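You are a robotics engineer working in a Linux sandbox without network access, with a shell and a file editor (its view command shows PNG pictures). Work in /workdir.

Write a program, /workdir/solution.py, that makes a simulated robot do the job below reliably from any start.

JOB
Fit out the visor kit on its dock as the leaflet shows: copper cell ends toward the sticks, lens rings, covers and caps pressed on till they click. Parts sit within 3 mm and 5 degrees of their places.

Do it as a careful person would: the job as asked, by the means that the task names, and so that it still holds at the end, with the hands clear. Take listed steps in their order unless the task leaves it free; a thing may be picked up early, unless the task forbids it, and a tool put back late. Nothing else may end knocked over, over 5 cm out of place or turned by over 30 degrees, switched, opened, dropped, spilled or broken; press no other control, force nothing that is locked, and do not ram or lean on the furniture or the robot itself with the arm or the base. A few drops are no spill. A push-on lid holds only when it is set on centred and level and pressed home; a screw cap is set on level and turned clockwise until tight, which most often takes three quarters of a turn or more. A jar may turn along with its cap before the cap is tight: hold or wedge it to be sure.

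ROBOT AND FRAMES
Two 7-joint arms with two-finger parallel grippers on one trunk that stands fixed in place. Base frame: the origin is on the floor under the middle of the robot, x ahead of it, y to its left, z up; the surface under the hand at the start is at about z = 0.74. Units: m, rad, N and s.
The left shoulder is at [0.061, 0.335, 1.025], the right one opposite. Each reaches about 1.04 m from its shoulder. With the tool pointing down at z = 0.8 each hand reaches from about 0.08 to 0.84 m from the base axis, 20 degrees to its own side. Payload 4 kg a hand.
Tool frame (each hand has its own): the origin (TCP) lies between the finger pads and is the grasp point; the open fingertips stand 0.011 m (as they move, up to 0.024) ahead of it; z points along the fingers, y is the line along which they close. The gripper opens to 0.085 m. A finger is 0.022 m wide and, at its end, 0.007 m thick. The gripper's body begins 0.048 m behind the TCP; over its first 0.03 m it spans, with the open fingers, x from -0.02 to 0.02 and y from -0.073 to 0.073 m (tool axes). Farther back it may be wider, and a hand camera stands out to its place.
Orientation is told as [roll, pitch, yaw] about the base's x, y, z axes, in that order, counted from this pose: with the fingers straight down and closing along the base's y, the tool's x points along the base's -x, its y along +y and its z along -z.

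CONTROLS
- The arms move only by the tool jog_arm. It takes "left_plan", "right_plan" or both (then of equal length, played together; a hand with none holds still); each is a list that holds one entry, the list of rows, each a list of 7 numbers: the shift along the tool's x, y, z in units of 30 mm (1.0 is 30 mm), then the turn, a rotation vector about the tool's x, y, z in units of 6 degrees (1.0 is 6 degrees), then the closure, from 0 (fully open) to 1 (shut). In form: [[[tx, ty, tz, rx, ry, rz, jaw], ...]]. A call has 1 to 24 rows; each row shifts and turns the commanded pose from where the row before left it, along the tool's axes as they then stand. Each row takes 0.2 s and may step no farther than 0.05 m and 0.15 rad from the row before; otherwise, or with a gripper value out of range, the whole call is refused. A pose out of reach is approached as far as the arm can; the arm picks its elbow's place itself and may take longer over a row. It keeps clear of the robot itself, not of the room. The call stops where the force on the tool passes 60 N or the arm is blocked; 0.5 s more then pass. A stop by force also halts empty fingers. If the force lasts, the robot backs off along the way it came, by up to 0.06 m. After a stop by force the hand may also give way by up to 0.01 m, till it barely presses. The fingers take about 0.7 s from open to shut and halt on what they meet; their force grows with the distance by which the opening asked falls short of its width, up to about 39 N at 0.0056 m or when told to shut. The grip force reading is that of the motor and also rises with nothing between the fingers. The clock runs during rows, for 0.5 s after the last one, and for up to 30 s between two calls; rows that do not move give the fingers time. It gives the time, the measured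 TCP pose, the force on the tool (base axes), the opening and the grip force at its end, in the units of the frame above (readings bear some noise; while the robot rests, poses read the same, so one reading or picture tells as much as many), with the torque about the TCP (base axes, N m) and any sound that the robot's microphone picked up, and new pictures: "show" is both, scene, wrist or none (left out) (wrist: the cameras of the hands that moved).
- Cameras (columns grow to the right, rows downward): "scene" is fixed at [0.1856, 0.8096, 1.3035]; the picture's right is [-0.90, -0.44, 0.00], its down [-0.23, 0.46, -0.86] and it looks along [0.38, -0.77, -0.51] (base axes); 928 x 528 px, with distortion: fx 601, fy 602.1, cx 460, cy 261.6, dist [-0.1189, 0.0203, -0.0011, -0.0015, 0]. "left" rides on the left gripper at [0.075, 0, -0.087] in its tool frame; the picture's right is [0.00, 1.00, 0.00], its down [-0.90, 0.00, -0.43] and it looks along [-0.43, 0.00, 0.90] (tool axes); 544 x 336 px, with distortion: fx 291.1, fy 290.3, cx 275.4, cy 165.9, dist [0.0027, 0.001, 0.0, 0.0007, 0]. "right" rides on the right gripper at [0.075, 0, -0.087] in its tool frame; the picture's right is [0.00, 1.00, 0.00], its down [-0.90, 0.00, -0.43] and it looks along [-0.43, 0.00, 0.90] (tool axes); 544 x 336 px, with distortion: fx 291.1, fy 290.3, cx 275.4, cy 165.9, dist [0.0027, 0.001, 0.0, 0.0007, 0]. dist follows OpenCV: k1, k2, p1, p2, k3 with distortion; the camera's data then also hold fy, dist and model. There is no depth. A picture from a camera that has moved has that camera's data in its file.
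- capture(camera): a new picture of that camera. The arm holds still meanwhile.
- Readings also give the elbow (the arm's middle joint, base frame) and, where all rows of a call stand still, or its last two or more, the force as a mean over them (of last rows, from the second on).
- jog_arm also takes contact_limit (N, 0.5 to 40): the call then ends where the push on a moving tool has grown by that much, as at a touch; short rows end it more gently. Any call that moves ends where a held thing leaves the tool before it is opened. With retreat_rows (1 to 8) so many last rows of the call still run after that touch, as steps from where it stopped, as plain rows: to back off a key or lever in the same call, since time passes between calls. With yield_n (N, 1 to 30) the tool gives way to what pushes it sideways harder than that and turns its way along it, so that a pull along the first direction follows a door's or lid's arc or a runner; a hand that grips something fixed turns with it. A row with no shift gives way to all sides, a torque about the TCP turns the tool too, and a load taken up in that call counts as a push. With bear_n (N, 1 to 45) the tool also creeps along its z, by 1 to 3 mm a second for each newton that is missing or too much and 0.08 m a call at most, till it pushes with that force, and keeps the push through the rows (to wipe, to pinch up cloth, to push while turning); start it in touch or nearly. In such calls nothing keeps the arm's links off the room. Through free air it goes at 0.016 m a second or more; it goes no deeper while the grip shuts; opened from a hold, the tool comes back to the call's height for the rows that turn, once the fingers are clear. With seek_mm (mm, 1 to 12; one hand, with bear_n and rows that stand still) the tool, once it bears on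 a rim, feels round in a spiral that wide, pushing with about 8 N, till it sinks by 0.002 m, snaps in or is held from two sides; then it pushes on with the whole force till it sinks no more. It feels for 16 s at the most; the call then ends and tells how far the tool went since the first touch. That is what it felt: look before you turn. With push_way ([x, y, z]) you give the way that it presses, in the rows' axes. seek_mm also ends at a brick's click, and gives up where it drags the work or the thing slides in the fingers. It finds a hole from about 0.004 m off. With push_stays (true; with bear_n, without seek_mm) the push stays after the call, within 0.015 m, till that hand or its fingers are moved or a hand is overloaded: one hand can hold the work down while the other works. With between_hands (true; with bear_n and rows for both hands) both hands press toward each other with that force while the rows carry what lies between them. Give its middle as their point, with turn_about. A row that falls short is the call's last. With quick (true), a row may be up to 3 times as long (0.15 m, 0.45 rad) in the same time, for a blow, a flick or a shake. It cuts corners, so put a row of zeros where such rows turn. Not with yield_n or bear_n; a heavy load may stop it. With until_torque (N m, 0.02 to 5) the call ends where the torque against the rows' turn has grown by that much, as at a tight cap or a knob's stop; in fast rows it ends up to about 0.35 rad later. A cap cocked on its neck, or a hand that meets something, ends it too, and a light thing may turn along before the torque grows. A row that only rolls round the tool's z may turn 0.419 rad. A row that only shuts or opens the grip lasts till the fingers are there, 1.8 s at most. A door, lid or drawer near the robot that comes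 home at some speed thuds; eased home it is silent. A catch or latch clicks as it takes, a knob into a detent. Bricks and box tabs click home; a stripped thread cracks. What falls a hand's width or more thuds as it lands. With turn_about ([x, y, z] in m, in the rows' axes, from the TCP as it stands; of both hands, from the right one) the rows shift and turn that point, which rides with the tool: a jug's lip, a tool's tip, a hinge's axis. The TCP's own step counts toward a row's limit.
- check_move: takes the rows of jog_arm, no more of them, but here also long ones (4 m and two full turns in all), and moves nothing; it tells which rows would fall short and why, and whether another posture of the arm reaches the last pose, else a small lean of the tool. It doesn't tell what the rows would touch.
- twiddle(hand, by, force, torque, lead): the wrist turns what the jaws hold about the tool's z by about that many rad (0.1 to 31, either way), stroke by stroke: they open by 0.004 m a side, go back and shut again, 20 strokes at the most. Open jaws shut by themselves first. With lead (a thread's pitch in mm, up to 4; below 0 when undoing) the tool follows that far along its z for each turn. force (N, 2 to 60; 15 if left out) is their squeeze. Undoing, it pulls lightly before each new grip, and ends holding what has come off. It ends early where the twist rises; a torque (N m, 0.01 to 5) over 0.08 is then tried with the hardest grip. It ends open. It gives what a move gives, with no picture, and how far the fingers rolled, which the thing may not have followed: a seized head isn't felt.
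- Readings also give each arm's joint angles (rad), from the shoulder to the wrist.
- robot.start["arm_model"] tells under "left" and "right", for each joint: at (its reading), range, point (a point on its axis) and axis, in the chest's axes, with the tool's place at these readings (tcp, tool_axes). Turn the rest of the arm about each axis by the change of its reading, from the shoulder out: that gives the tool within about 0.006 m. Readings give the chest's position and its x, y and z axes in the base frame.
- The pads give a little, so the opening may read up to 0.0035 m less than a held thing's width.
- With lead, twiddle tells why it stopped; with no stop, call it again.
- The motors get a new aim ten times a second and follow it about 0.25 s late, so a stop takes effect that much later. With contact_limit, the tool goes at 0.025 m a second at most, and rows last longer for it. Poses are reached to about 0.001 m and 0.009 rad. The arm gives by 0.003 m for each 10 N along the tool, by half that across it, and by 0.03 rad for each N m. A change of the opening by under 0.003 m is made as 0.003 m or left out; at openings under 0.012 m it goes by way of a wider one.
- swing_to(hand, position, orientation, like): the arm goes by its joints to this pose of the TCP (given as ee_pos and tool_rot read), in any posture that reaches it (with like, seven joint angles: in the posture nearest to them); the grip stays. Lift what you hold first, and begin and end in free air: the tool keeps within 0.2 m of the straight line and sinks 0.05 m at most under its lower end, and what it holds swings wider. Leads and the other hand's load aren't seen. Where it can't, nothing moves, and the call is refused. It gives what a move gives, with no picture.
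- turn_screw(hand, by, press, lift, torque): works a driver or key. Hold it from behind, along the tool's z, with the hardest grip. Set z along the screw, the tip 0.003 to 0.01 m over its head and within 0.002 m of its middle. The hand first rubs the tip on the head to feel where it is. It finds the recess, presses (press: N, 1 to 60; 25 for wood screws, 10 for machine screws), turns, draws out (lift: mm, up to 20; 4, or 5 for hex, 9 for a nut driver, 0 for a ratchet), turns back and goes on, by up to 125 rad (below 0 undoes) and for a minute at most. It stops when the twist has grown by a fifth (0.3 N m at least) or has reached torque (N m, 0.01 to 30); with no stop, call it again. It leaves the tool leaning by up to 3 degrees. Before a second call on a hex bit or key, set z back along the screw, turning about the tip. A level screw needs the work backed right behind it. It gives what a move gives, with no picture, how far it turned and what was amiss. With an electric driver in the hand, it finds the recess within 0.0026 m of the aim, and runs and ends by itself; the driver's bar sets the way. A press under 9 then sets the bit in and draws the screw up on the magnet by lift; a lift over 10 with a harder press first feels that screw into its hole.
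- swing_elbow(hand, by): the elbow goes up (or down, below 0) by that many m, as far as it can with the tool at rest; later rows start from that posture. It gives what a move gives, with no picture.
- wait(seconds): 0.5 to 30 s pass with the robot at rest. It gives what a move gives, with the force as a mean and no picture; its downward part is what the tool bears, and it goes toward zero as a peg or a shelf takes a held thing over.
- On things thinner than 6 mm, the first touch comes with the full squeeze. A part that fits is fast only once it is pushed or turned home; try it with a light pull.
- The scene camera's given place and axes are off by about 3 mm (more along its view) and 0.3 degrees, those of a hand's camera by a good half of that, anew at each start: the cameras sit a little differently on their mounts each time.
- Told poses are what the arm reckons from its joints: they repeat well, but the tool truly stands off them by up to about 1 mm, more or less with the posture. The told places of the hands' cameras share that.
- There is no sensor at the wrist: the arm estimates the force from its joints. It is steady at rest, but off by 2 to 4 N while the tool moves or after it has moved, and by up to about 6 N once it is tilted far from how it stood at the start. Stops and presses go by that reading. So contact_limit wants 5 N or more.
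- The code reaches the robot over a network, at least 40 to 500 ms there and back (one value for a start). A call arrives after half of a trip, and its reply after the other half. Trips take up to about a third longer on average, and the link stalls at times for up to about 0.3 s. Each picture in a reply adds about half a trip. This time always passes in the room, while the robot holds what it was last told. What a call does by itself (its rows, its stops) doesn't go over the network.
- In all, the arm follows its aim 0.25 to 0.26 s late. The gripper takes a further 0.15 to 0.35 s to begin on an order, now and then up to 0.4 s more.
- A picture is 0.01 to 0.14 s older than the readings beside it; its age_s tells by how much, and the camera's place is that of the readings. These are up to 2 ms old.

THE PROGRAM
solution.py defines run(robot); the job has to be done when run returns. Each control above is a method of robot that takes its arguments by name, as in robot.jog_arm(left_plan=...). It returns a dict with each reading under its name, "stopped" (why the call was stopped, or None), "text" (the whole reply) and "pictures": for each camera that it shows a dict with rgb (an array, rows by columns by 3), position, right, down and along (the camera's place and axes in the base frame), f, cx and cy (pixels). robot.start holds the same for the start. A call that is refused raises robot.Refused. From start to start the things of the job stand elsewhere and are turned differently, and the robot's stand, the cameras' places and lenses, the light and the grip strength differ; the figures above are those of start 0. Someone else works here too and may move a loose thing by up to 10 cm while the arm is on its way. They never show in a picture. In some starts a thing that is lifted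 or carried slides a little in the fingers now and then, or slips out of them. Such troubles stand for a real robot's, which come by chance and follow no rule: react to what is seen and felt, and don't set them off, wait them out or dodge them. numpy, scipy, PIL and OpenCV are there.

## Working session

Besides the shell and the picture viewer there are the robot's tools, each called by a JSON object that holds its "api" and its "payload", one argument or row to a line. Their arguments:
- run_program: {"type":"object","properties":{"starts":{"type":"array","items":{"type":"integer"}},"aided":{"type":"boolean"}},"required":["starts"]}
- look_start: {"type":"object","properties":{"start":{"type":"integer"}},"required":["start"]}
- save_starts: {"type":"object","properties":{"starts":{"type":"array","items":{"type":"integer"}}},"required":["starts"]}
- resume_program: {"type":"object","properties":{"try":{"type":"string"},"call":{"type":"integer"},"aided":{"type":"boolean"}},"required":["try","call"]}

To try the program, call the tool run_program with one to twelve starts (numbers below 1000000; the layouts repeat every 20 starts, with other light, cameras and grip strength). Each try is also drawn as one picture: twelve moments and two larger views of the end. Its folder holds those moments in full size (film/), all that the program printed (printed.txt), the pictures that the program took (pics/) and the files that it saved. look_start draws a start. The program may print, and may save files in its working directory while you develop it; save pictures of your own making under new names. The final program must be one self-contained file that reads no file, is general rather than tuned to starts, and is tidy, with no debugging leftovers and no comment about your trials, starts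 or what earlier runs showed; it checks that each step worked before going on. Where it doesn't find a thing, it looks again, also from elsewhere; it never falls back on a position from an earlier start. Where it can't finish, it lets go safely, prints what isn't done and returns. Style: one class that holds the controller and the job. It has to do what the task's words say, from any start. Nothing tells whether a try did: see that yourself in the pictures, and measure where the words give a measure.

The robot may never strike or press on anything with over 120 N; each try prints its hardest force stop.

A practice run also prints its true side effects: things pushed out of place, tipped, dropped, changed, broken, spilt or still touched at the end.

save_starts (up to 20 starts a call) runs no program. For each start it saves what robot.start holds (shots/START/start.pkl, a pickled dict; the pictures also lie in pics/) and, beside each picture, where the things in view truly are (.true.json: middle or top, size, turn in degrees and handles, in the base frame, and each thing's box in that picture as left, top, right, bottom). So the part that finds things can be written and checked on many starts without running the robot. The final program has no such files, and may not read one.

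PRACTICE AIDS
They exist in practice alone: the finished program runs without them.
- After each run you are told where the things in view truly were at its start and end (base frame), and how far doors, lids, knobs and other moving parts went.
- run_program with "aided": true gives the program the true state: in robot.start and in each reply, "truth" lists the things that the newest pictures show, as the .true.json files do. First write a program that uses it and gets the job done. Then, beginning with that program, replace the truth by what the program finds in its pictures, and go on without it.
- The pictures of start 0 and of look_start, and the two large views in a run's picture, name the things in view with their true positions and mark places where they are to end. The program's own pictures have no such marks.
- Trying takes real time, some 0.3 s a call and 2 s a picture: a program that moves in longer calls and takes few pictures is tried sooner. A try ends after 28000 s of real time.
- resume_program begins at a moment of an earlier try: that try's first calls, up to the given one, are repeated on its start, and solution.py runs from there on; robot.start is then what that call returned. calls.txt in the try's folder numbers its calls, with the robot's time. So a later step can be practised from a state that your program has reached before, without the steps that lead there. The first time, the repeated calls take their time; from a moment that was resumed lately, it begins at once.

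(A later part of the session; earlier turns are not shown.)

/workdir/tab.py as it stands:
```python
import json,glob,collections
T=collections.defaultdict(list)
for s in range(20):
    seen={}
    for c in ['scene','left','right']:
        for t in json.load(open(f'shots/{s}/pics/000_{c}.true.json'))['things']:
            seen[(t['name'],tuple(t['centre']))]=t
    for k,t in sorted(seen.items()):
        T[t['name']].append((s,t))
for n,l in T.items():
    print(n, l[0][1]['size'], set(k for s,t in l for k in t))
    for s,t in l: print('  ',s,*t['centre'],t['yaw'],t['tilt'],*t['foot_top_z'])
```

View /workdir/v/a.png

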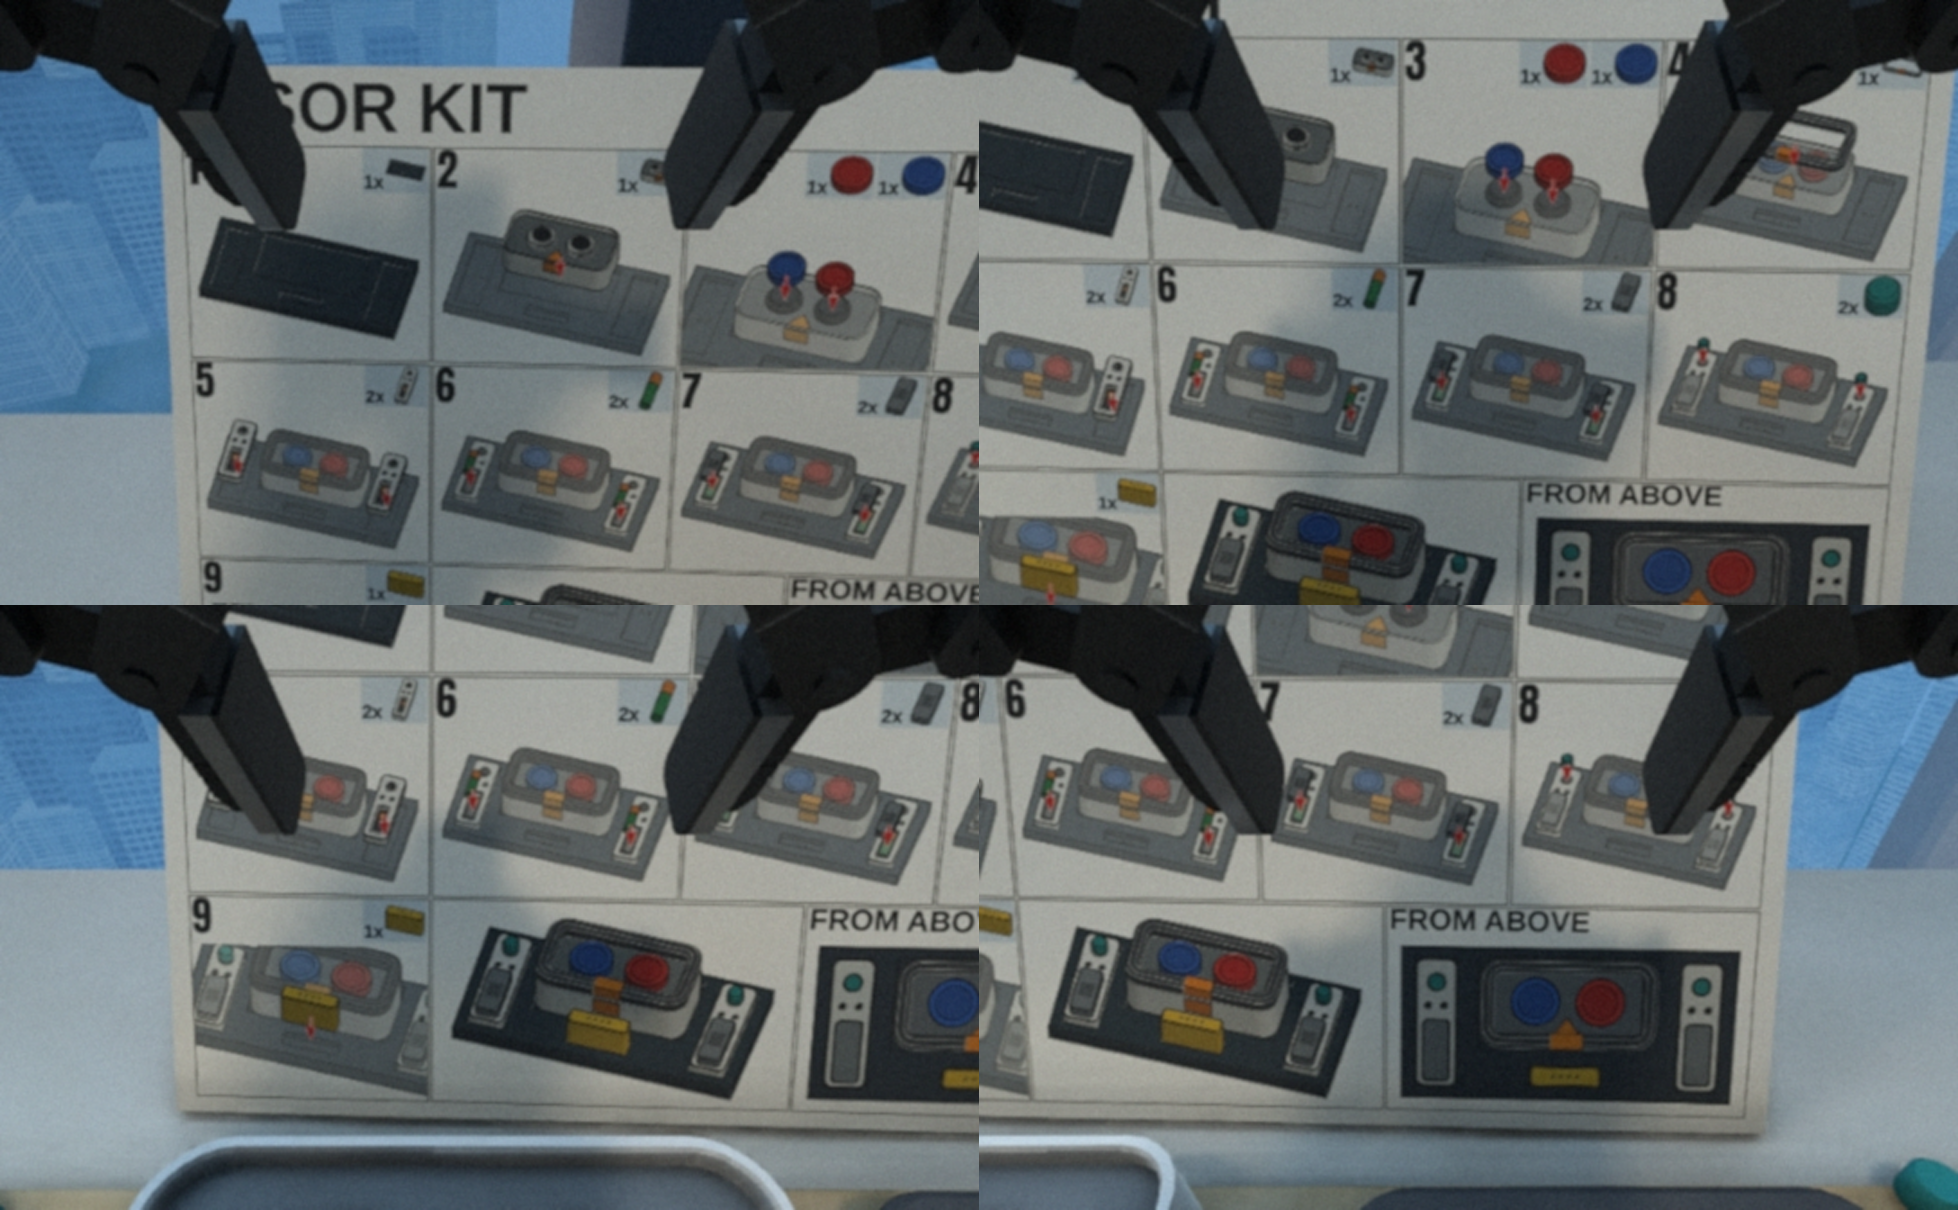

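View /workdir/v/b.png

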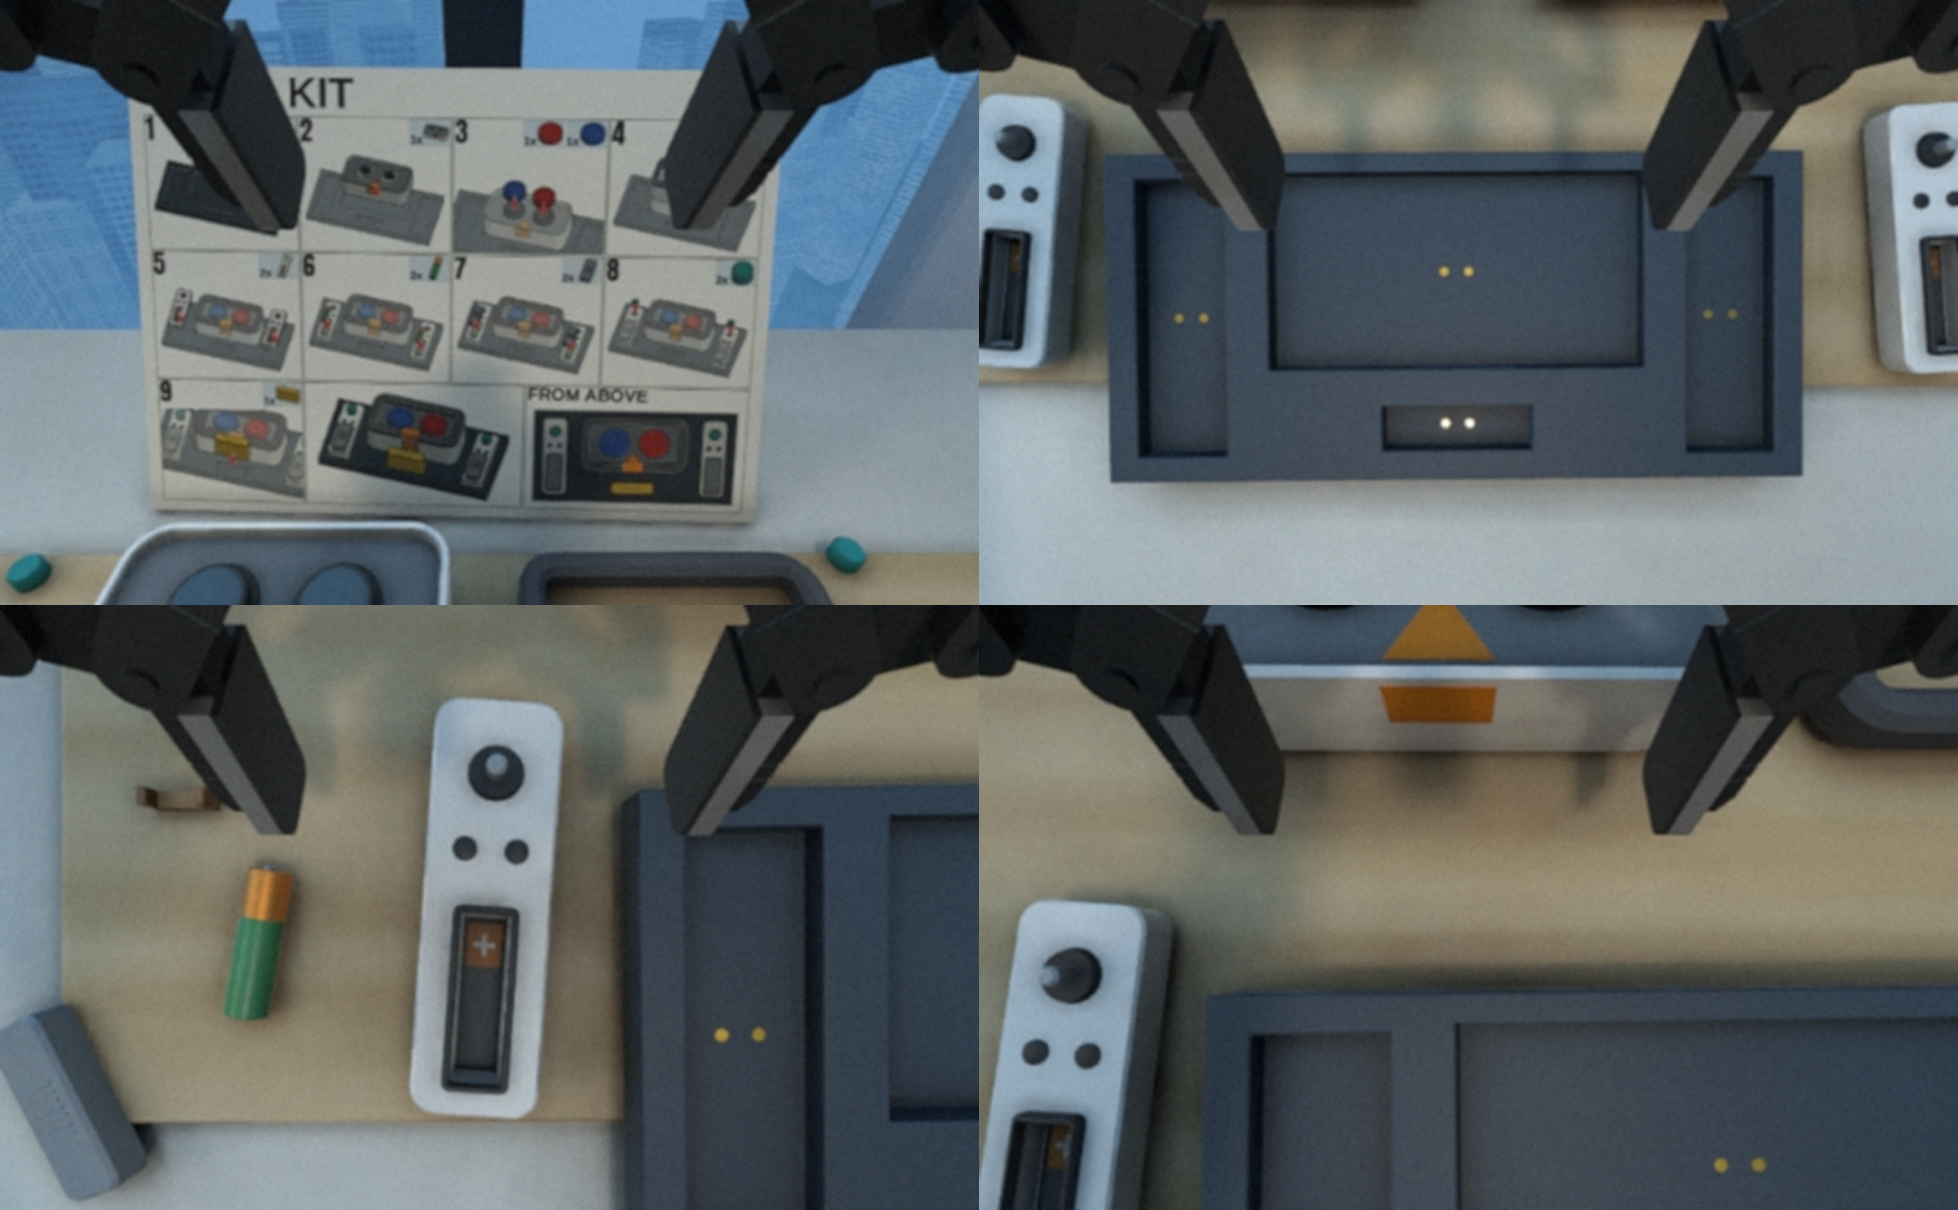

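```bash
cd /workdir; cat > cam.py <<'E'
import numpy as np, cv2, json, pickle
def proj(c,P):
    P=np.asarray(P,float)-np.array(c['position'])
    x=P@np.array(c['right']);y=P@np.array(c['down']);z=P@np.array(c['along'])
    x=x/z;y=y/z;k1,k2,p1,p2,k3=c['dist'];r2=x*x+y*y
    d=1+k1*r2+k2*r2*r2
    return np.stack([c['f']*(x*d+2*p1*x*y+p2*(r2+2*x*x))+c['cx'],c['fy']*(y*d+p1*(r2+2*y*y)+2*p2*x*y)+c['cy']],-1)
def start(s): return pickle.load(open(f'/workdir/shots/{s}/start.pkl','rb'))
def truth(s):
    seen={}
    for c in ['scene','left','right']:
        for t in json.load(open(f'/workdir/shots/{s}/pics/000_{c}.true.json'))['things']:
            seen[(t['name'],tuple(t['centre']))]=t
    return list(seen.values())
E
python3 -c "
from cam import *
ims=[]
for s in range(20):
    d=start(s);c=d['pictures']['scene']
    v=[t for t in truth(s) if t['name']=='face pad'][0]['centre']
    u,w=np.meshgrid(np.linspace(0.24,-0.24,460),np.linspace(0.34,-0.02,345))
    P=np.stack([v[0]+0.09+w*0.5,v[1]+0.11+u,0.74+w*0.866],-1)
    m=proj(c,P).astype(np.float32)
    ims.append(cv2.remap(c['rgb'][:,:,::-1],m[...,0],m[...,1],cv2.INTER_CUBIC))
cv2.imwrite('v/b.png',np.vstack([np.hstack(ims[i*4:i*4+4]) for i in range(5)]))
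"
```

```text
(no output)
```

View /workdir/v/b.png

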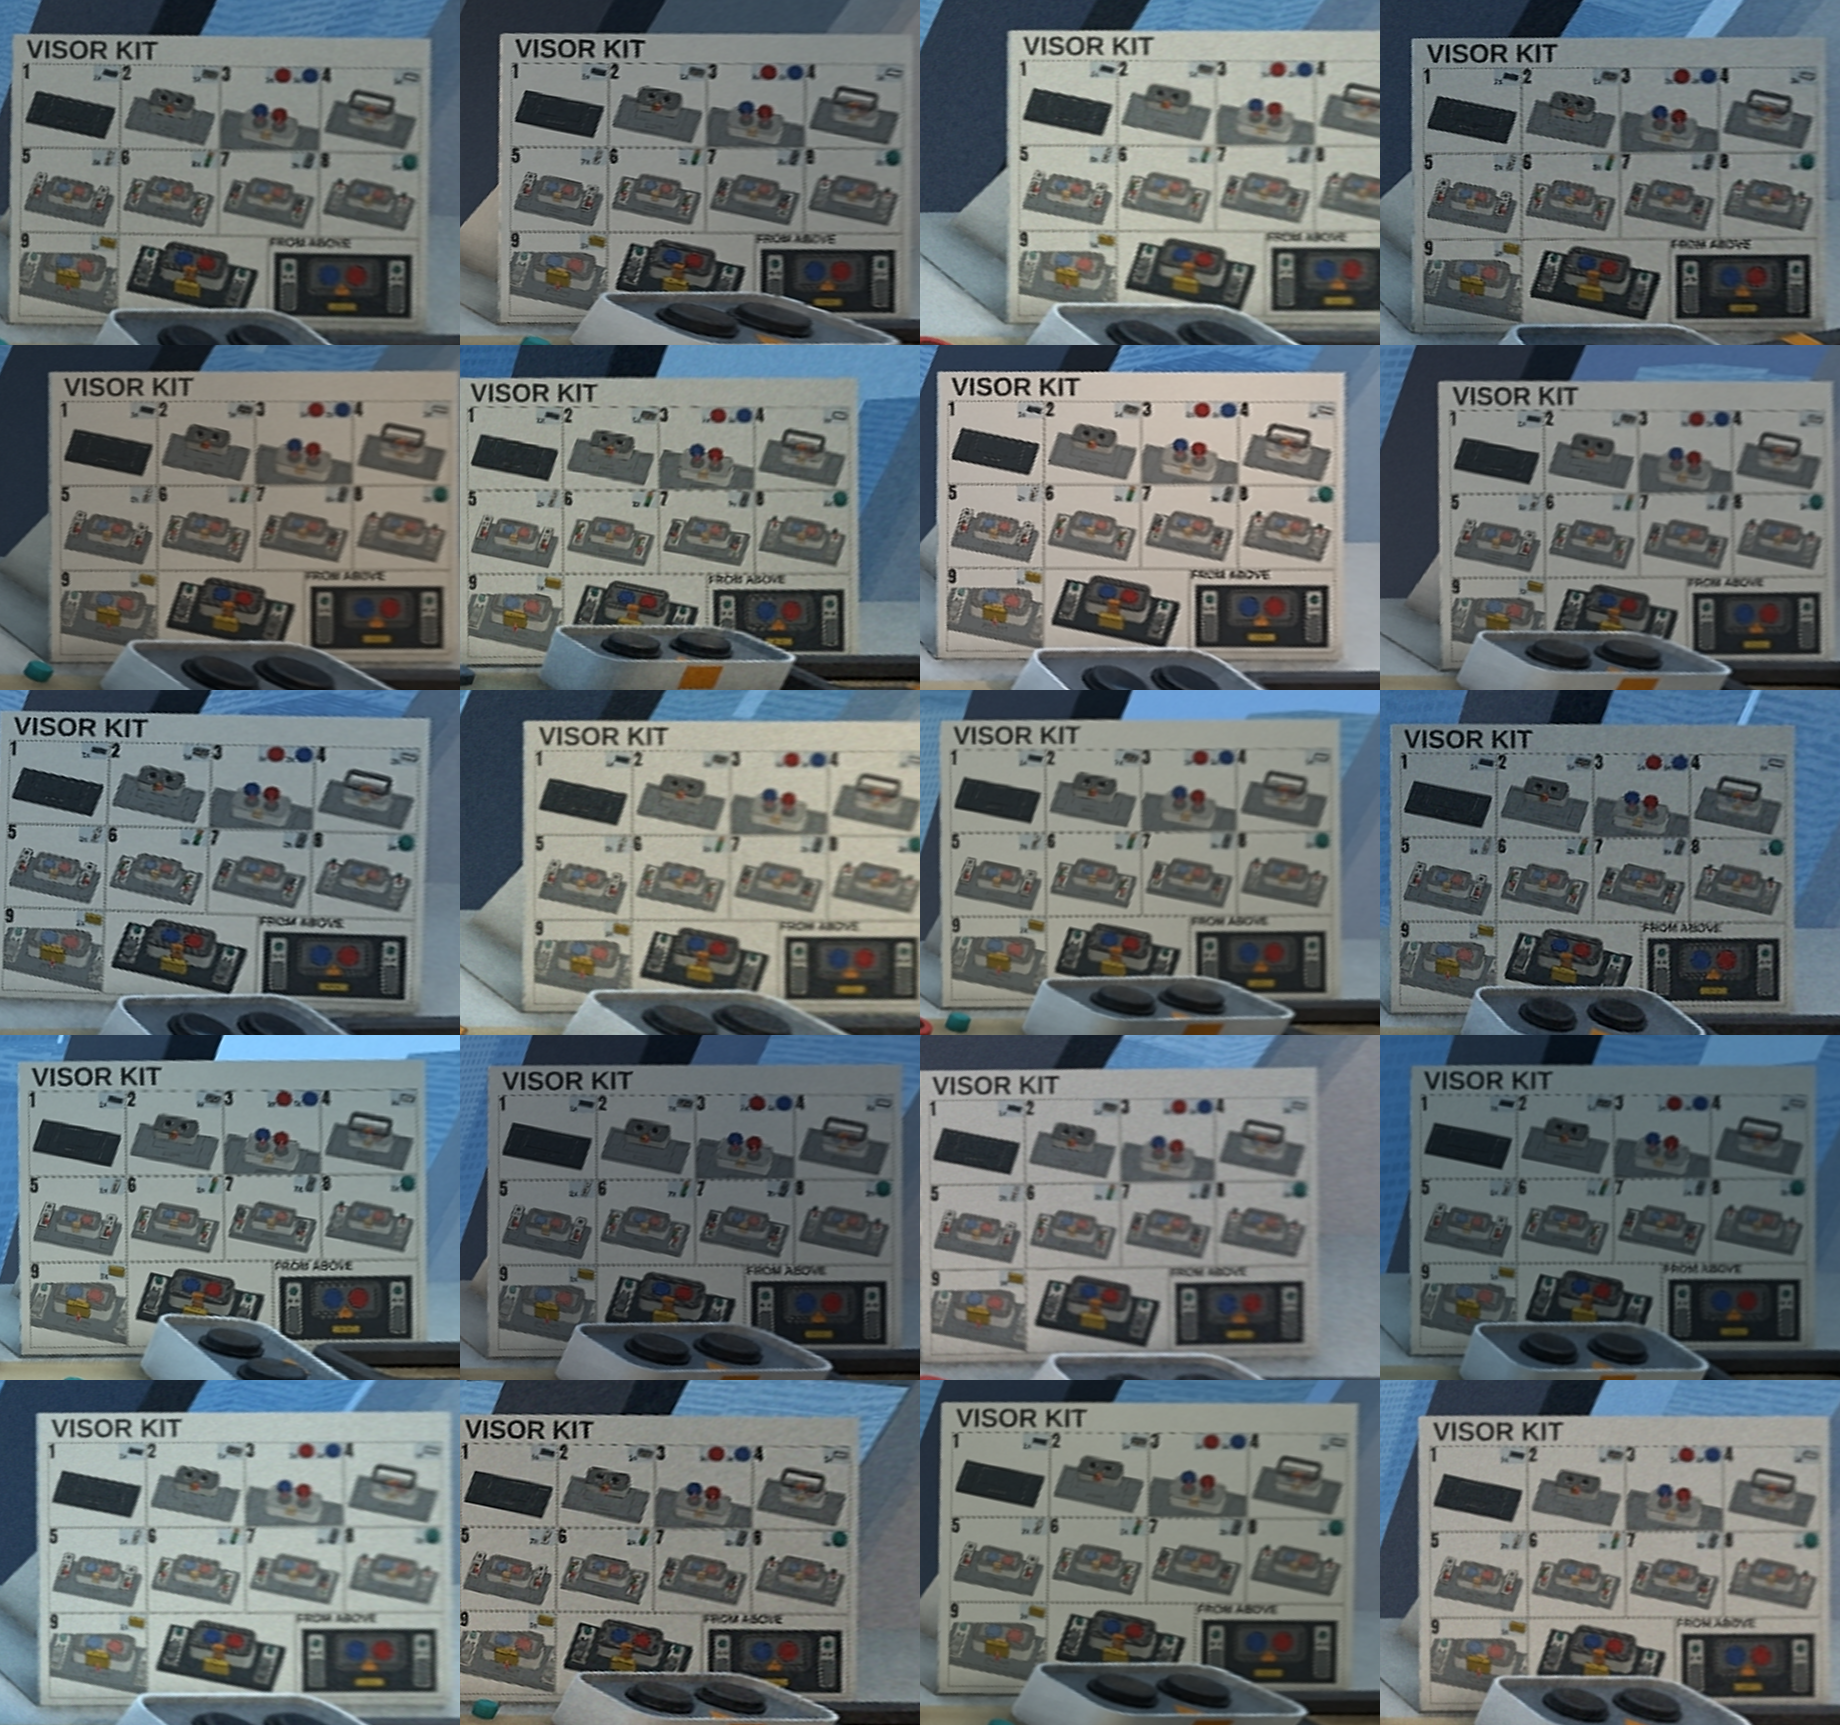

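View /workdir/runs/002_start12/pics/000_scene.png

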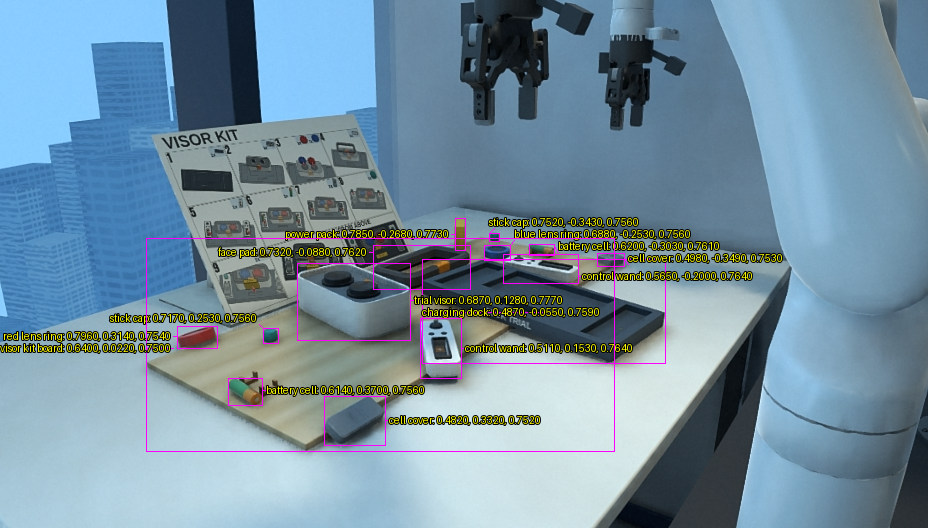

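```bash
cd /workdir
cat > kin.py <<'E'
import numpy as np
from scipy.spatial.transform import Rotation as Rot
from cam import *
def rz(a): c,s=np.cos(a),np.sin(a); return np.array([[c,-s,0],[s,c,0],[0,0,1]])
def ry(a): c,s=np.cos(a),np.sin(a); return np.array([[c,0,s],[0,1,0],[-s,0,c]])
for st in (0,12,5):
  d=start(st)
  for h,s in (('left',1),('right',-1)):
    m=d['arm_model'][h];q=m['at']
    R=rz(-s*q[0])@ry(q[1])@rz(s*q[2])@ry(q[3])@rz(s*q[4])@ry(q[5])@rz(s*q[6])
    P=np.array(m['point']);
    print(h,np.round(R.T@np.array(m['tool_axes']).T,3).ravel(),np.linalg.norm(P[3]-P[1]),np.linalg.norm(P[5]-P[3]),np.linalg.norm(P[5]-m['tcp']),P[0],d['chest position'])
for st in range(20):
  d=start(st)
  print(st,d['left_ee_pos'],d['left_tool_rot'],d['left_joint angles'][6],d['right_ee_pos'],d['right_joint angles'][6],[(round(c['f']),round(c['cx']),c['rgb'].shape[1],c['dist'][0]) for c in d['pictures'].values()])
  c=d['pictures']['left'];R=Rot.from_euler('xyz',d['left_tool_rot']).as_matrix()@np.diag([-1,1,-1]);print('    ',np.round(R.T@(np.array(c['position'])-d['left_ee_pos']),4),np.round(R.T@c['along'],4), d['pictures']['scene']['position'])
E
python3 kin.py
```

```text
left [-1. -0.  0.  0. -1. -0.  0. -0.  1.] 0.4207685943603681 0.31451782143465257 0.30950003231017603 [ 0.06    0.33   -0.1284] [-0.0002, -0.0001, 1.0249]
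right [-1. -0. -0.  0. -1. -0. -0. -0.  1.] 0.42080803224273183 0.3144487398607283 0.30950001615508843 [ 0.06   -0.33   -0.1284] [-0.0002, -0.0001, 1.0249]
left [-1. -0. -0.  0. -1. -0. -0. -0.  1.] 0.4207355226267447 0.3144529535558539 0.3095010500789941 [ 0.06    0.33   -0.1284] [0.0, 0.0001, 1.0247]
right [-1.  0.  0. -0. -1. -0.  0.  0.  1.] 0.4207891039463831 0.3144758496291885 0.3095010500789941 [ 0.06   -0.33   -0.1284] [0.0, 0.0001, 1.0247]
left [-1.  0.  0. -0. -1. -0.  0.  0.  1.] 0.4207866561572503 0.3143858457373677 0.3095026494232319 [ 0.06    0.33   -0.1284] [0.0001, 0.0, 1.0246]
right [-1.  0.  0. -0. -1. -0.  0. -0.  1.] 0.420756687409719 0.3144597589517616 0.30950042003202516 [ 0.06   -0.33   -0.1284] [0.0001, 0.0, 1.0246]
0 [0.4487, 0.1008, 1.0954] [0.0, 0.0, 0.0] 2.482 [0.4568, -0.2939, 1.0714] 2.47 [(601, 460, 928, np.float64(-0.1189)), (291, 275, 544, np.float64(0.0027)), (291, 275, 544, np.float64(0.0027))]
     [ 0.076   0.0002 -0.0873] [-4.311e-01 -4.000e-04  9.023e-01] [0.1856 0.8096 1.3035]
1 [0.3737, 0.0433, 1.0541] [0.0, 0.0, 0.0] 2.372 [0.4713, -0.2714, 1.0858] 2.513 [(643, 460, 928, np.float64(-0.1189)), (291, 275, 544, np.float64(0.0027)), (291, 275, 544, np.float64(0.0027))]
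     [ 0.0742  0.0006 -0.0873] [-4.301e-01 -2.000e-04  9.028e-01] [0.3244 0.8365 1.0748]
2 [0.4335, 0.1525, 1.0921] [0.0, 0.0, -0.002] 2.512 [0.4961, -0.2218, 1.0575] 2.466 [(622, 460, 928, np.float64(-0.1189)), (291, 275, 544, np.float64(0.0027)), (291, 275, 544, np.float64(0.0027))]
     [ 0.0753 -0.0009 -0.0875] [-4.298e-01  6.000e-04  9.029e-01] [0.3072 0.8892 1.2324]
3 [0.5369, 0.0825, 1.0102] [-0.002, 0.0, -0.002] 2.457 [0.5036, -0.4559, 1.0286] -2.477 [(613, 460, 928, np.float64(-0.1189)), (291, 275, 544, np.float64(0.0027)), (291, 275, 544, np.float64(0.0027))]
     [ 0.0742 -0.     -0.0874] [-0.4318  0.0018  0.902 ] [0.3566 0.813  1.2895]
4 [0.5285, 0.1285, 1.0247] [0.0, -0.002, 0.0] 2.431 [0.464, -0.2837, 1.0278] 2.36 [(655, 460, 928, np.float64(-0.1189)), (291, 275, 544, np.float64(0.0027)), (291, 275, 544, np.float64(0.0027))]
     [ 0.0738  0.0004 -0.0876] [-0.4299  0.0016  0.9029] [0.347  0.8493 1.2034]
5 [0.4928, 0.2291, 1.0342] [-0.003, 0.002, 0.007] 2.709 [0.4256, -0.1745, 1.0704] 2.517 [(655, 460, 928, np.float64(-0.1189)), (291, 275, 544, np.float64(0.0027)), (291, 275, 544, np.float64(0.0027))]
     [ 0.0749  0.0004 -0.0875] [-0.429   0.0011  0.9032] [0.0057 0.8004 1.0817]
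6 [0.4116, 0.2037, 1.1003] [0.0, 0.0, -0.002] 2.309 [0.485, -0.2451, 1.0247] 2.44 [(569, 460, 928, np.float64(-0.1189)), (291, 275, 544, np.float64(0.0027)), (291, 275, 544, np.float64(0.0027))]
     [ 0.0745  0.0008 -0.0874] [-4.307e-01 -3.000e-04  9.025e-01] [0.256  0.8294 1.3103]
7 [0.4469, 0.1081, 1.0734] [0.0, 0.0, 0.0] 2.478 [0.4582, -0.292, 1.0888] 2.525 [(655, 460, 928, np.float64(-0.1189)), (291, 275, 544, np.float64(0.0027)), (291, 275, 544, np.float64(0.0027))]
     [ 0.0749 -0.0006 -0.0875] [-0.431   0.001   0.9024] [0.0861 0.9055 1.1078]
8 [0.4509, 0.0925, 1.0377] [-0.002, -0.002, 0.0] 2.424 [0.4094, -0.2093, 1.0956] 2.442 [(592, 460, 928, np.float64(-0.1189)), (291, 275, 544, np.float64(0.0027)), (291, 275, 544, np.float64(0.0027))]
     [ 0.0742 -0.0001 -0.0874] [-4.297e-01  4.000e-04  9.031e-01] [0.2336 0.7873 1.3138]
9 [0.4558, 0.0612, 1.0187] [-0.002, 0.0, 0.0] 2.414 [0.5163, -0.4018, 1.0461] -2.562 [(638, 460, 928, np.float64(-0.1189)), (291, 275, 544, np.float64(0.0027)), (291, 275, 544, np.float64(0.0027))]
     [ 0.0761  0.0004 -0.0874] [-0.4298  0.001   0.9029] [0.2714 0.8228 1.1901]
10 [0.4405, 0.1322, 1.1001] [0.0, -0.001, -0.002] 2.529 [0.4913, -0.2322, 1.0403] 2.543 [(647, 460, 928, np.float64(-0.1189)), (291, 275, 544, np.float64(0.0027)), (291, 275, 544, np.float64(0.0027))]
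     [ 0.0748 -0.0002 -0.0872] [-4.314e-01  4.000e-04  9.021e-01] [0.0648 0.8024 1.1025]
11 [0.4384, 0.1385, 1.0848] [0.0, 0.0, 0.0] 2.527 [0.4509, -0.302, 1.0793] 2.496 [(655, 460, 928, np.float64(-0.1189)), (291, 275, 544, np.float64(0.0027)), (291, 275, 544, np.float64(0.0027))]
     [ 0.0749  0.0009 -0.0876] [-4.308e-01 -9.000e-04  9.024e-01] [0.0134 0.7075 1.2512]
12 [0.4476, 0.1062, 1.0471] [-0.002, 0.0, 0.0] 2.368 [0.4989, -0.3807, 1.0008] -2.677 [(655, 460, 928, np.float64(-0.1189)), (291, 275, 544, np.float64(0.0027)), (291, 275, 544, np.float64(0.0027))]
     [ 0.0748 -0.0012 -0.0874] [-4.298e-01  4.000e-04  9.030e-01] [0.0441 0.747  1.1053]
13 [0.5373, 0.0819, 1.017] [0.0, 0.0, 0.0] 2.475 [0.4362, -0.3254, 1.0806] 2.496 [(655, 460, 928, np.float64(-0.1189)), (291, 275, 544, np.float64(0.0027)), (291, 275, 544, np.float64(0.0027))]
     [ 0.0744  0.0003 -0.0872] [-4.300e-01 -9.000e-04  9.028e-01] [0.178  0.7598 1.1297]
14 [0.427, 0.1707, 1.0767] [-0.002, 0.0, 0.002] 2.569 [0.4603, -0.2898, 1.0681] 2.461 [(587, 460, 928, np.float64(-0.1189)), (291, 275, 544, np.float64(0.0027)), (291, 275, 544, np.float64(0.0027))]
     [ 0.0753  0.0012 -0.0875] [-4.327e-01 -7.000e-04  9.016e-01] [0.3445 0.8521 1.2874]
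15 [0.4436, 0.1214, 1.1002] [0.0, 0.0, 0.0] 2.534 [0.4694, -0.3515, 1.048] 2.618 [(655, 460, 928, np.float64(-0.1189)), (291, 275, 544, np.float64(0.0027)), (291, 275, 544, np.float64(0.0027))]
     [ 0.0757  0.0007 -0.0869] [-4.302e-01  7.000e-04  9.027e-01] [0.0162 0.6921 1.2005]
16 [0.5327, 0.1055, 1.0197] [0.0, 0.0, -0.002] 2.475 [0.44, -0.4468, 1.0884] -2.576 [(613, 460, 928, np.float64(-0.1189)), (291, 275, 544, np.float64(0.0027)), (291, 275, 544, np.float64(0.0027))]
     [ 0.0746 -0.0009 -0.0872] [-4.299e-01 -5.000e-04  9.029e-01] [0.3556 0.7336 1.2352]
17 [0.3056, 0.5773, 1.08] [0.0, 0.0, 0.0] -2.346 [0.5101, -0.1874, 1.0055] 2.466 [(655, 460, 928, np.float64(-0.1189)), (291, 275, 544, np.float64(0.0027)), (291, 275, 544, np.float64(0.0027))]
     [ 0.074  -0.0003 -0.0873] [-4.301e-01  2.000e-04  9.028e-01] [0.0998 0.9773 1.1362]
18 [0.4956, 0.2239, 1.0389] [0.0, 0.0, 0.0] 2.389 [0.4168, -0.195, 1.0788] 2.492 [(655, 460, 928, np.float64(-0.1189)), (291, 275, 544, np.float64(0.0027)), (291, 275, 544, np.float64(0.0027))]
     [ 0.0752  0.0007 -0.0874] [-4.320e-01 -2.000e-04  9.019e-01] [0.1872 0.955  1.1296]
19 [0.5295, 0.121, 1.0126] [0.0, 0.0, 0.0] 2.468 [0.5098, -0.3613, 1.009] -2.609 [(655, 460, 928, np.float64(-0.1189)), (291, 275, 544, np.float64(0.0027)), (291, 275, 544, np.float64(0.0027))]
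     [ 0.075  -0.0007 -0.0873] [-4.303e-01 -8.000e-04  9.027e-01] [0.1981 0.7811 1.1689]
```

```bash
cd /workdir; cat > x1.py <<'E'
import numpy as np, pickle, time
from scipy.spatial.transform import Rotation as Rot
np.set_printoptions(precision=4,suppress=True,linewidth=200)
R0=np.diag([-1.,1,-1])
def rpy(r): return Rot.from_euler('xyz',r).as_matrix()@R0
def TT(p,R):
    T=np.eye(4);T[:3,:3]=R;T[:3,3]=p;return T
def ik(h,T,psi):
    s=1 if h=='left' else -1
    S=np.array([0.06,0.33*s,1.025]);a,b,c=0.4208,0.3144,0.3095
    W=T[:3,3]-c*T[:3,2];d=np.linalg.norm(W-S);u=(W-S)/d
    if d>a+b-0.004: return None
    v=np.array([0,0,1.])-u[2]*u;v/=np.linalg.norm(v);w=np.cross(u,v)
    m=(a*a-b*b+d*d)/2/d;r=np.sqrt(a*a-m*m)
    E=S+u*m+r*(np.cos(psi)*v+np.sin(psi)*w)
    e1=(E-S)/a;e2=(W-E)/b
    q2=np.arccos(e1[2]);az=np.arctan2(e1[1],e1[0])
    F=Rot.from_euler('ZY',[az,q2]).as_matrix();e=F.T@e2
    q4=np.arccos(e[2]);t3=np.arctan2(e[1],e[0])
    F=F@Rot.from_euler('ZY',[t3,q4]).as_matrix()
    t5,q6,t7=Rot.from_matrix(F.T@T[:3,:3]@np.diag([-1,-1,1])).as_euler('ZYZ')
    return np.array([-s*az,q2,s*t3,q4,s*t5,q6,s*t7])
LIM=np.array([3.05,2.2,3.05,2.53,3.05,2.04,3.05])
def best(h,T):
    o=[]
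    for psi in np.linspace(-0.7,0.7,15):
        q=ik(h,T,psi)
        if q is None: return None
        m=(LIM-np.abs(q)).min()
        o.append((min(m,0.3)-0.1*abs(psi),m,q))
    o.sort(key=lambda x:-x[0])
    return o[0][2] if o[0][1]>0.05 else None
class C:
    def __init__(s,robot):
        s.r=robot; s.last=robot.start; s.log=[]; s.jaw={'left':0,'right':0}
    def pose(s,h): return TT(np.array(s.last[h+'_ee_pos']), rpy(s.last[h+'_tool_rot']))
    def err(s,h,T):
        A=s.pose(h);return (A[:3,3]-T[:3,3])*1000,Rot.from_matrix(A[:3,:3]@T[:3,:3].T).as_rotvec()*1000
    def go(s,h,T,jaw=None,step=0.04,**kw):
        if jaw is not None: s.jaw[h]=jaw
        p=T[:3,3];R=T[:3,:3]
        while True:
            A=s.pose(h);p0=A[:3,3];Ra=A[:3,:3]
            rv=Rot.from_matrix(Ra.T@R).as_rotvec()
            n=int(max(1,np.ceil(np.linalg.norm(p-p0)/step),np.ceil(np.linalg.norm(rv)/0.14)))
            rows=[];Rc=Ra
            for i in range(min(n,24)):
                rows.append([*map(float,Rc.T@(p-p0)/n/0.03),*map(float,rv/n/np.radians(6)),s.jaw[h]])
                Rc=Rc@Rot.from_rotvec(rv/n).as_matrix()
            s.last=s.r.jog_arm(**{h+'_plan':[rows]},**kw)
            if n<=24 or s.last['stopped']: break
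        print('go',h,p,s.last['t'],*s.err(h,T),s.last['stopped'],np.array(s.last[h+'_joint angles']),s.last[h+'_contact_force'],s.last[h+'_opening'],{k:v for k,v in s.last.items() if not k.startswith(('left_','right_','chest')) and k not in('text','t','stopped','pictures','truth')})
    def swing(s,h,T):
        q=best(h,T)
        if q is None: print('no ik');return False
        try:
            s.last=s.r.swing_to(hand=h,position=T[:3,3].tolist(),orientation=Rot.from_matrix(T[:3,:3]@R0).as_euler('xyz').tolist(),like=q.tolist())
        except s.r.Refused as e:
            print('refused',e);return False
        print('swing',h,T[:3,3],s.last['t'],*s.err(h,T),s.last['stopped'],q,np.array(s.last[h+'_joint angles'])-q)
        return True
    def view(s,target,dist,pitch,yaw,aim=(-0.33,0,0.944)):
        R=rpy([0,0,yaw])@Rot.from_rotvec([0,pitch,0]).as_matrix()
        cam=np.array(target)-R@np.array(aim)*dist
        return TT(cam-R@np.array([0.075,0,-0.087]),R)
    def snap(s,h,tag=''):
        r=s.r.capture(camera=h)
        s.log.append(dict(tag=tag,hand=h,pic=r['pictures'][h],truth=r.get('truth'),state={k:v for k,v in s.last.items() if k not in('pictures','truth','arm_model')}))
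    def save(s): pickle.dump(s.log,open('log.pkl','wb'))
E
cat x1.py > solution.py; cat >> solution.py <<'E'
def run(robot):
    c=C(robot)
    tr=robot.start['truth']
    def f(n,side=0): return [np.array(t['centre']) for t in tr if t['name']==n and t['centre'][1]*side>=0][0]
    c.swing('right',TT([0.3,-0.55,1.07],rpy([0,0,0.3])))
    print(c.last['text'])
    h='left'
    T=c.pose(h)
    for i in range(4):
        T[:3,3]+=[0.0004,0.0004,0]; c.go(h,T)
    for i in range(3):
        c.last=robot.jog_arm(left_plan=[[[0,0,0,0,0,0,0]]]);print(c.err(h,T))
    def tour(h,name,p,dist,yaws):
        for yaw,pitch in yaws:
            T=c.view(p,dist,pitch,yaw)
            U=T.copy();U[2,3]=max(U[2,3],0.93)
            if best(h,T) is None or not c.swing(h,U): continue
            c.go(h,T);c.go(h,T);c.snap(h,name);c.go(h,U)
    Y=[(0,0),(1.57,0.1),(3.14,0.1),(-1.57,0.1),(0.8,-0.25)]
    tour(h,'dock',f('charging dock'),0.28,Y)
    tour(h,'wand',f('control wand',1),0.17,Y+[(1.57,0.5),(0,0.5)])
    tour(h,'cover',f('cell cover',1),0.15,Y)
    tour(h,'visor',f('trial visor')+[0,0,0.025],0.19,[(0,0),(1.57,0.1),(-1.57,0.1),(0,0.4),(-1,0.4),(1,0.4)])
    tour(h,'cap',f('stick cap',1),0.14,[(0,0),(1.57,0.1),(0,0.4)])
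    c.swing('left',TT([0.3,0.55,1.07],rpy([0,0,-0.3])))
    h='right'
    tour(h,'dock',f('charging dock'),0.28,Y)
    tour(h,'pack',f('power pack')+[0,0,0.01],0.17,Y+[(1,0.5),(4.14,0.5)])
    tour(h,'ring',f('blue lens ring'),0.15,Y+[(0,0.5)])
    tour(h,'pad',f('face pad'),0.19,[(0,0),(1.57,0.1),(-1.57,0.1),(0,0.4),(-1,0.4),(1,0.4)])
    for j in (0.3,0.6,1.0):
        c.go(h,c.pose(h),jaw=j);c.snap(h,'jaw')
    c.save()
E
```

```text
(no output)
```

{"api": "run_program", "payload": {
  "starts": [0],
  "aided": true
}}

```text
start 0: the program ran to its end; ended at 489 s after 190 calls; force stops 0; side effects: none; picture: runs/004_start0/film.png
truly, at the start (base frame, m): charging dock middle [0.526, 0.032, 0.76], turned -89.0 degrees; trial visor middle [0.732, 0.127, 0.777], turned -90.0 degrees; face pad middle [0.732, -0.088, 0.762], turned -90.0 degrees; power pack middle [0.591, -0.323, 0.773], turned 146.0 degrees; control wand middle [0.565, 0.244, 0.764], turned -94.0 degrees; battery cell middle [0.554, 0.32, 0.756], turned -100.0 degrees; control wand middle [0.565, -0.2, 0.764], turned -86.0 degrees; battery cell middle [0.726, -0.423, 0.747], turned -89.0 degrees; blue lens ring middle [0.685, -0.228, 0.756], turned -90.0 degrees; cell cover middle [0.498, 0.387, 0.751], turned 115.0 degrees; stick cap middle [0.774, 0.299, 0.756], turned 82.0 degrees; red lens ring middle [0.696, 0.394, 0.755], turned -79.0 degrees; cell cover middle [0.536, -0.321, 0.755], turned -154.0 degrees; stick cap middle [0.784, -0.21, 0.756], turned 20.0 degrees; visor kit board middle [0.64, 0.022, 0.75], turned -90.0 degrees
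truly, at the end (base frame, m): charging dock middle [0.526, 0.032, 0.76], turned -89.0 degrees; trial visor middle [0.732, 0.127, 0.777], turned -90.0 degrees; face pad middle [0.732, -0.088, 0.762], turned -90.0 degrees; control wand middle [0.565, 0.244, 0.764], turned -94.0 degrees; battery cell middle [0.554, 0.32, 0.756], turned -100.0 degrees; control wand middle [0.565, -0.2, 0.764], turned -86.0 degrees; cell cover middle [0.498, 0.387, 0.751], turned 115.0 degrees; stick cap middle [0.774, 0.299, 0.756], turned 82.0 degrees; red lens ring middle [0.696, 0.394, 0.755], turned -79.0 degrees; cell cover middle [0.536, -0.321, 0.755], turned -154.0 degrees; stick cap middle [0.784, -0.21, 0.756], turned 20.0 degrees; visor kit board middle [0.64, 0.022, 0.75], turned -90.0 degrees; visor kit leaflet middle [0.914, 0.041, 0.873], turned -92.0 degrees
.3   ] [-2.0199 -2.0902  4.2578] None [ 0.0948  0.7456 -0.      1.1633 -0.1861  1.0482 -2.3582] [ 0.0272 -0.0036  0.056   0.0047 -0.0429  0.0038  0.0312]
go right [ 0.6928 -0.22    0.8152] 462.2 [1.1976 0.3663 0.3886] [ 4.1005  2.7658 -4.7605] None [ 0.098  0.88   0.012  1.292 -0.248  0.796 -2.278] [-0.1, -0.6, -0.3] 0.0853 {"right joints allow a turn about the tool's z of": [1.222, -6.109]}
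go right [ 0.6928 -0.22    0.8152] 463.3 [-1.1024  0.1663 -1.1114] [-3.4586 -0.7009  4.2607] None [ 0.103  0.876  0.016  1.304 -0.241  0.785 -2.276] [-1.3, -1.1, -1.4] 0.0853 {"right joints allow a turn about the tool's z of": [1.222, -6.109]}
go right [ 0.6928 -0.22    0.93  ] 465.6 [-0.2024 -0.6337  1.1   ] [ 2.7478  1.3772 -7.2563] None [ 0.106  0.744  0.031  1.162 -0.216  1.054 -2.342] [-1.1, -0.2, -0.8] 0.0853 {"right joints allow a turn about the tool's z of": [0.873, -6.109]}
swing right [ 0.732  -0.1095  0.93  ] 477.1 [-0.0171 -0.2408 -0.5   ] [-0.0006  1.99   -0.8003] None [ 0.275   1.1724 -0.      0.2397 -0.0971  1.7017  1.2825] [-0.004   0.0076 -0.028  -0.0147  0.0251  0.0103 -0.0015]
go right [ 0.732  -0.1095  0.8527] 478.4 [0.5829 0.4592 1.1294] [-0.0006  1.99   -0.8003] None [ 0.265  1.166 -0.037  0.497 -0.065  1.452  1.299] [0.2, -1.6, 0.7] 0.0853 {"right joints allow a turn about the tool's z of": [4.538, -1.92]}
go right [ 0.732  -0.1095  0.8527] 479.6 [-0.6171 -0.0408 -0.7706] [-0.0006  1.99   -0.8003] None [ 0.265  1.161 -0.037  0.515 -0.065  1.44   1.3  ] [-0.5, -2.4, 0.9] 0.0853 {"right joints allow a turn about the tool's z of": [4.538, -1.92]}
go right [ 0.732  -0.1095  0.93  ] 481.5 [-0.4171 -0.4408  0.4   ] [ 5.002  -6.9618 -1.7162] None [ 0.267  1.147 -0.038  0.298 -0.063  1.662  1.283] [0.0, -1.0, 0.1] 0.0853 {"right joints allow a turn about the tool's z of": [4.363, -1.745]}
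go right [ 0.7316 -0.1099  0.9304] 483.2 [ 0.   0.2 -0.2] [ 0. -0.  2.] None [ 0.267  1.15  -0.038  0.291 -0.063  1.665  1.283] [-1.8, -2.0, 0.4] 0.0592 {"right joints allow a turn about the tool's z of": [4.363, -1.745]}
go right [ 0.7316 -0.1097  0.9302] 485.5 [ 0.   0.  -0.1] [-2.     -0.0036 -0.    ] None [ 0.267  1.15  -0.038  0.291 -0.063  1.665  1.283] [-1.7, -2.0, 0.4] 0.0344 {"right joints allow a turn about the tool's z of": [4.363, -1.745]}
go right [ 0.7316 -0.1097  0.9301] 487.8 [0. 0. 0.] [2.     0.0036 0.    ] None [ 0.267  1.15  -0.038  0.291 -0.063  1.665  1.283] [-1.8, -2.0, 0.4] 0.0 {"right joints allow a turn about the tool's z of": [4.363, -1.745]}
```

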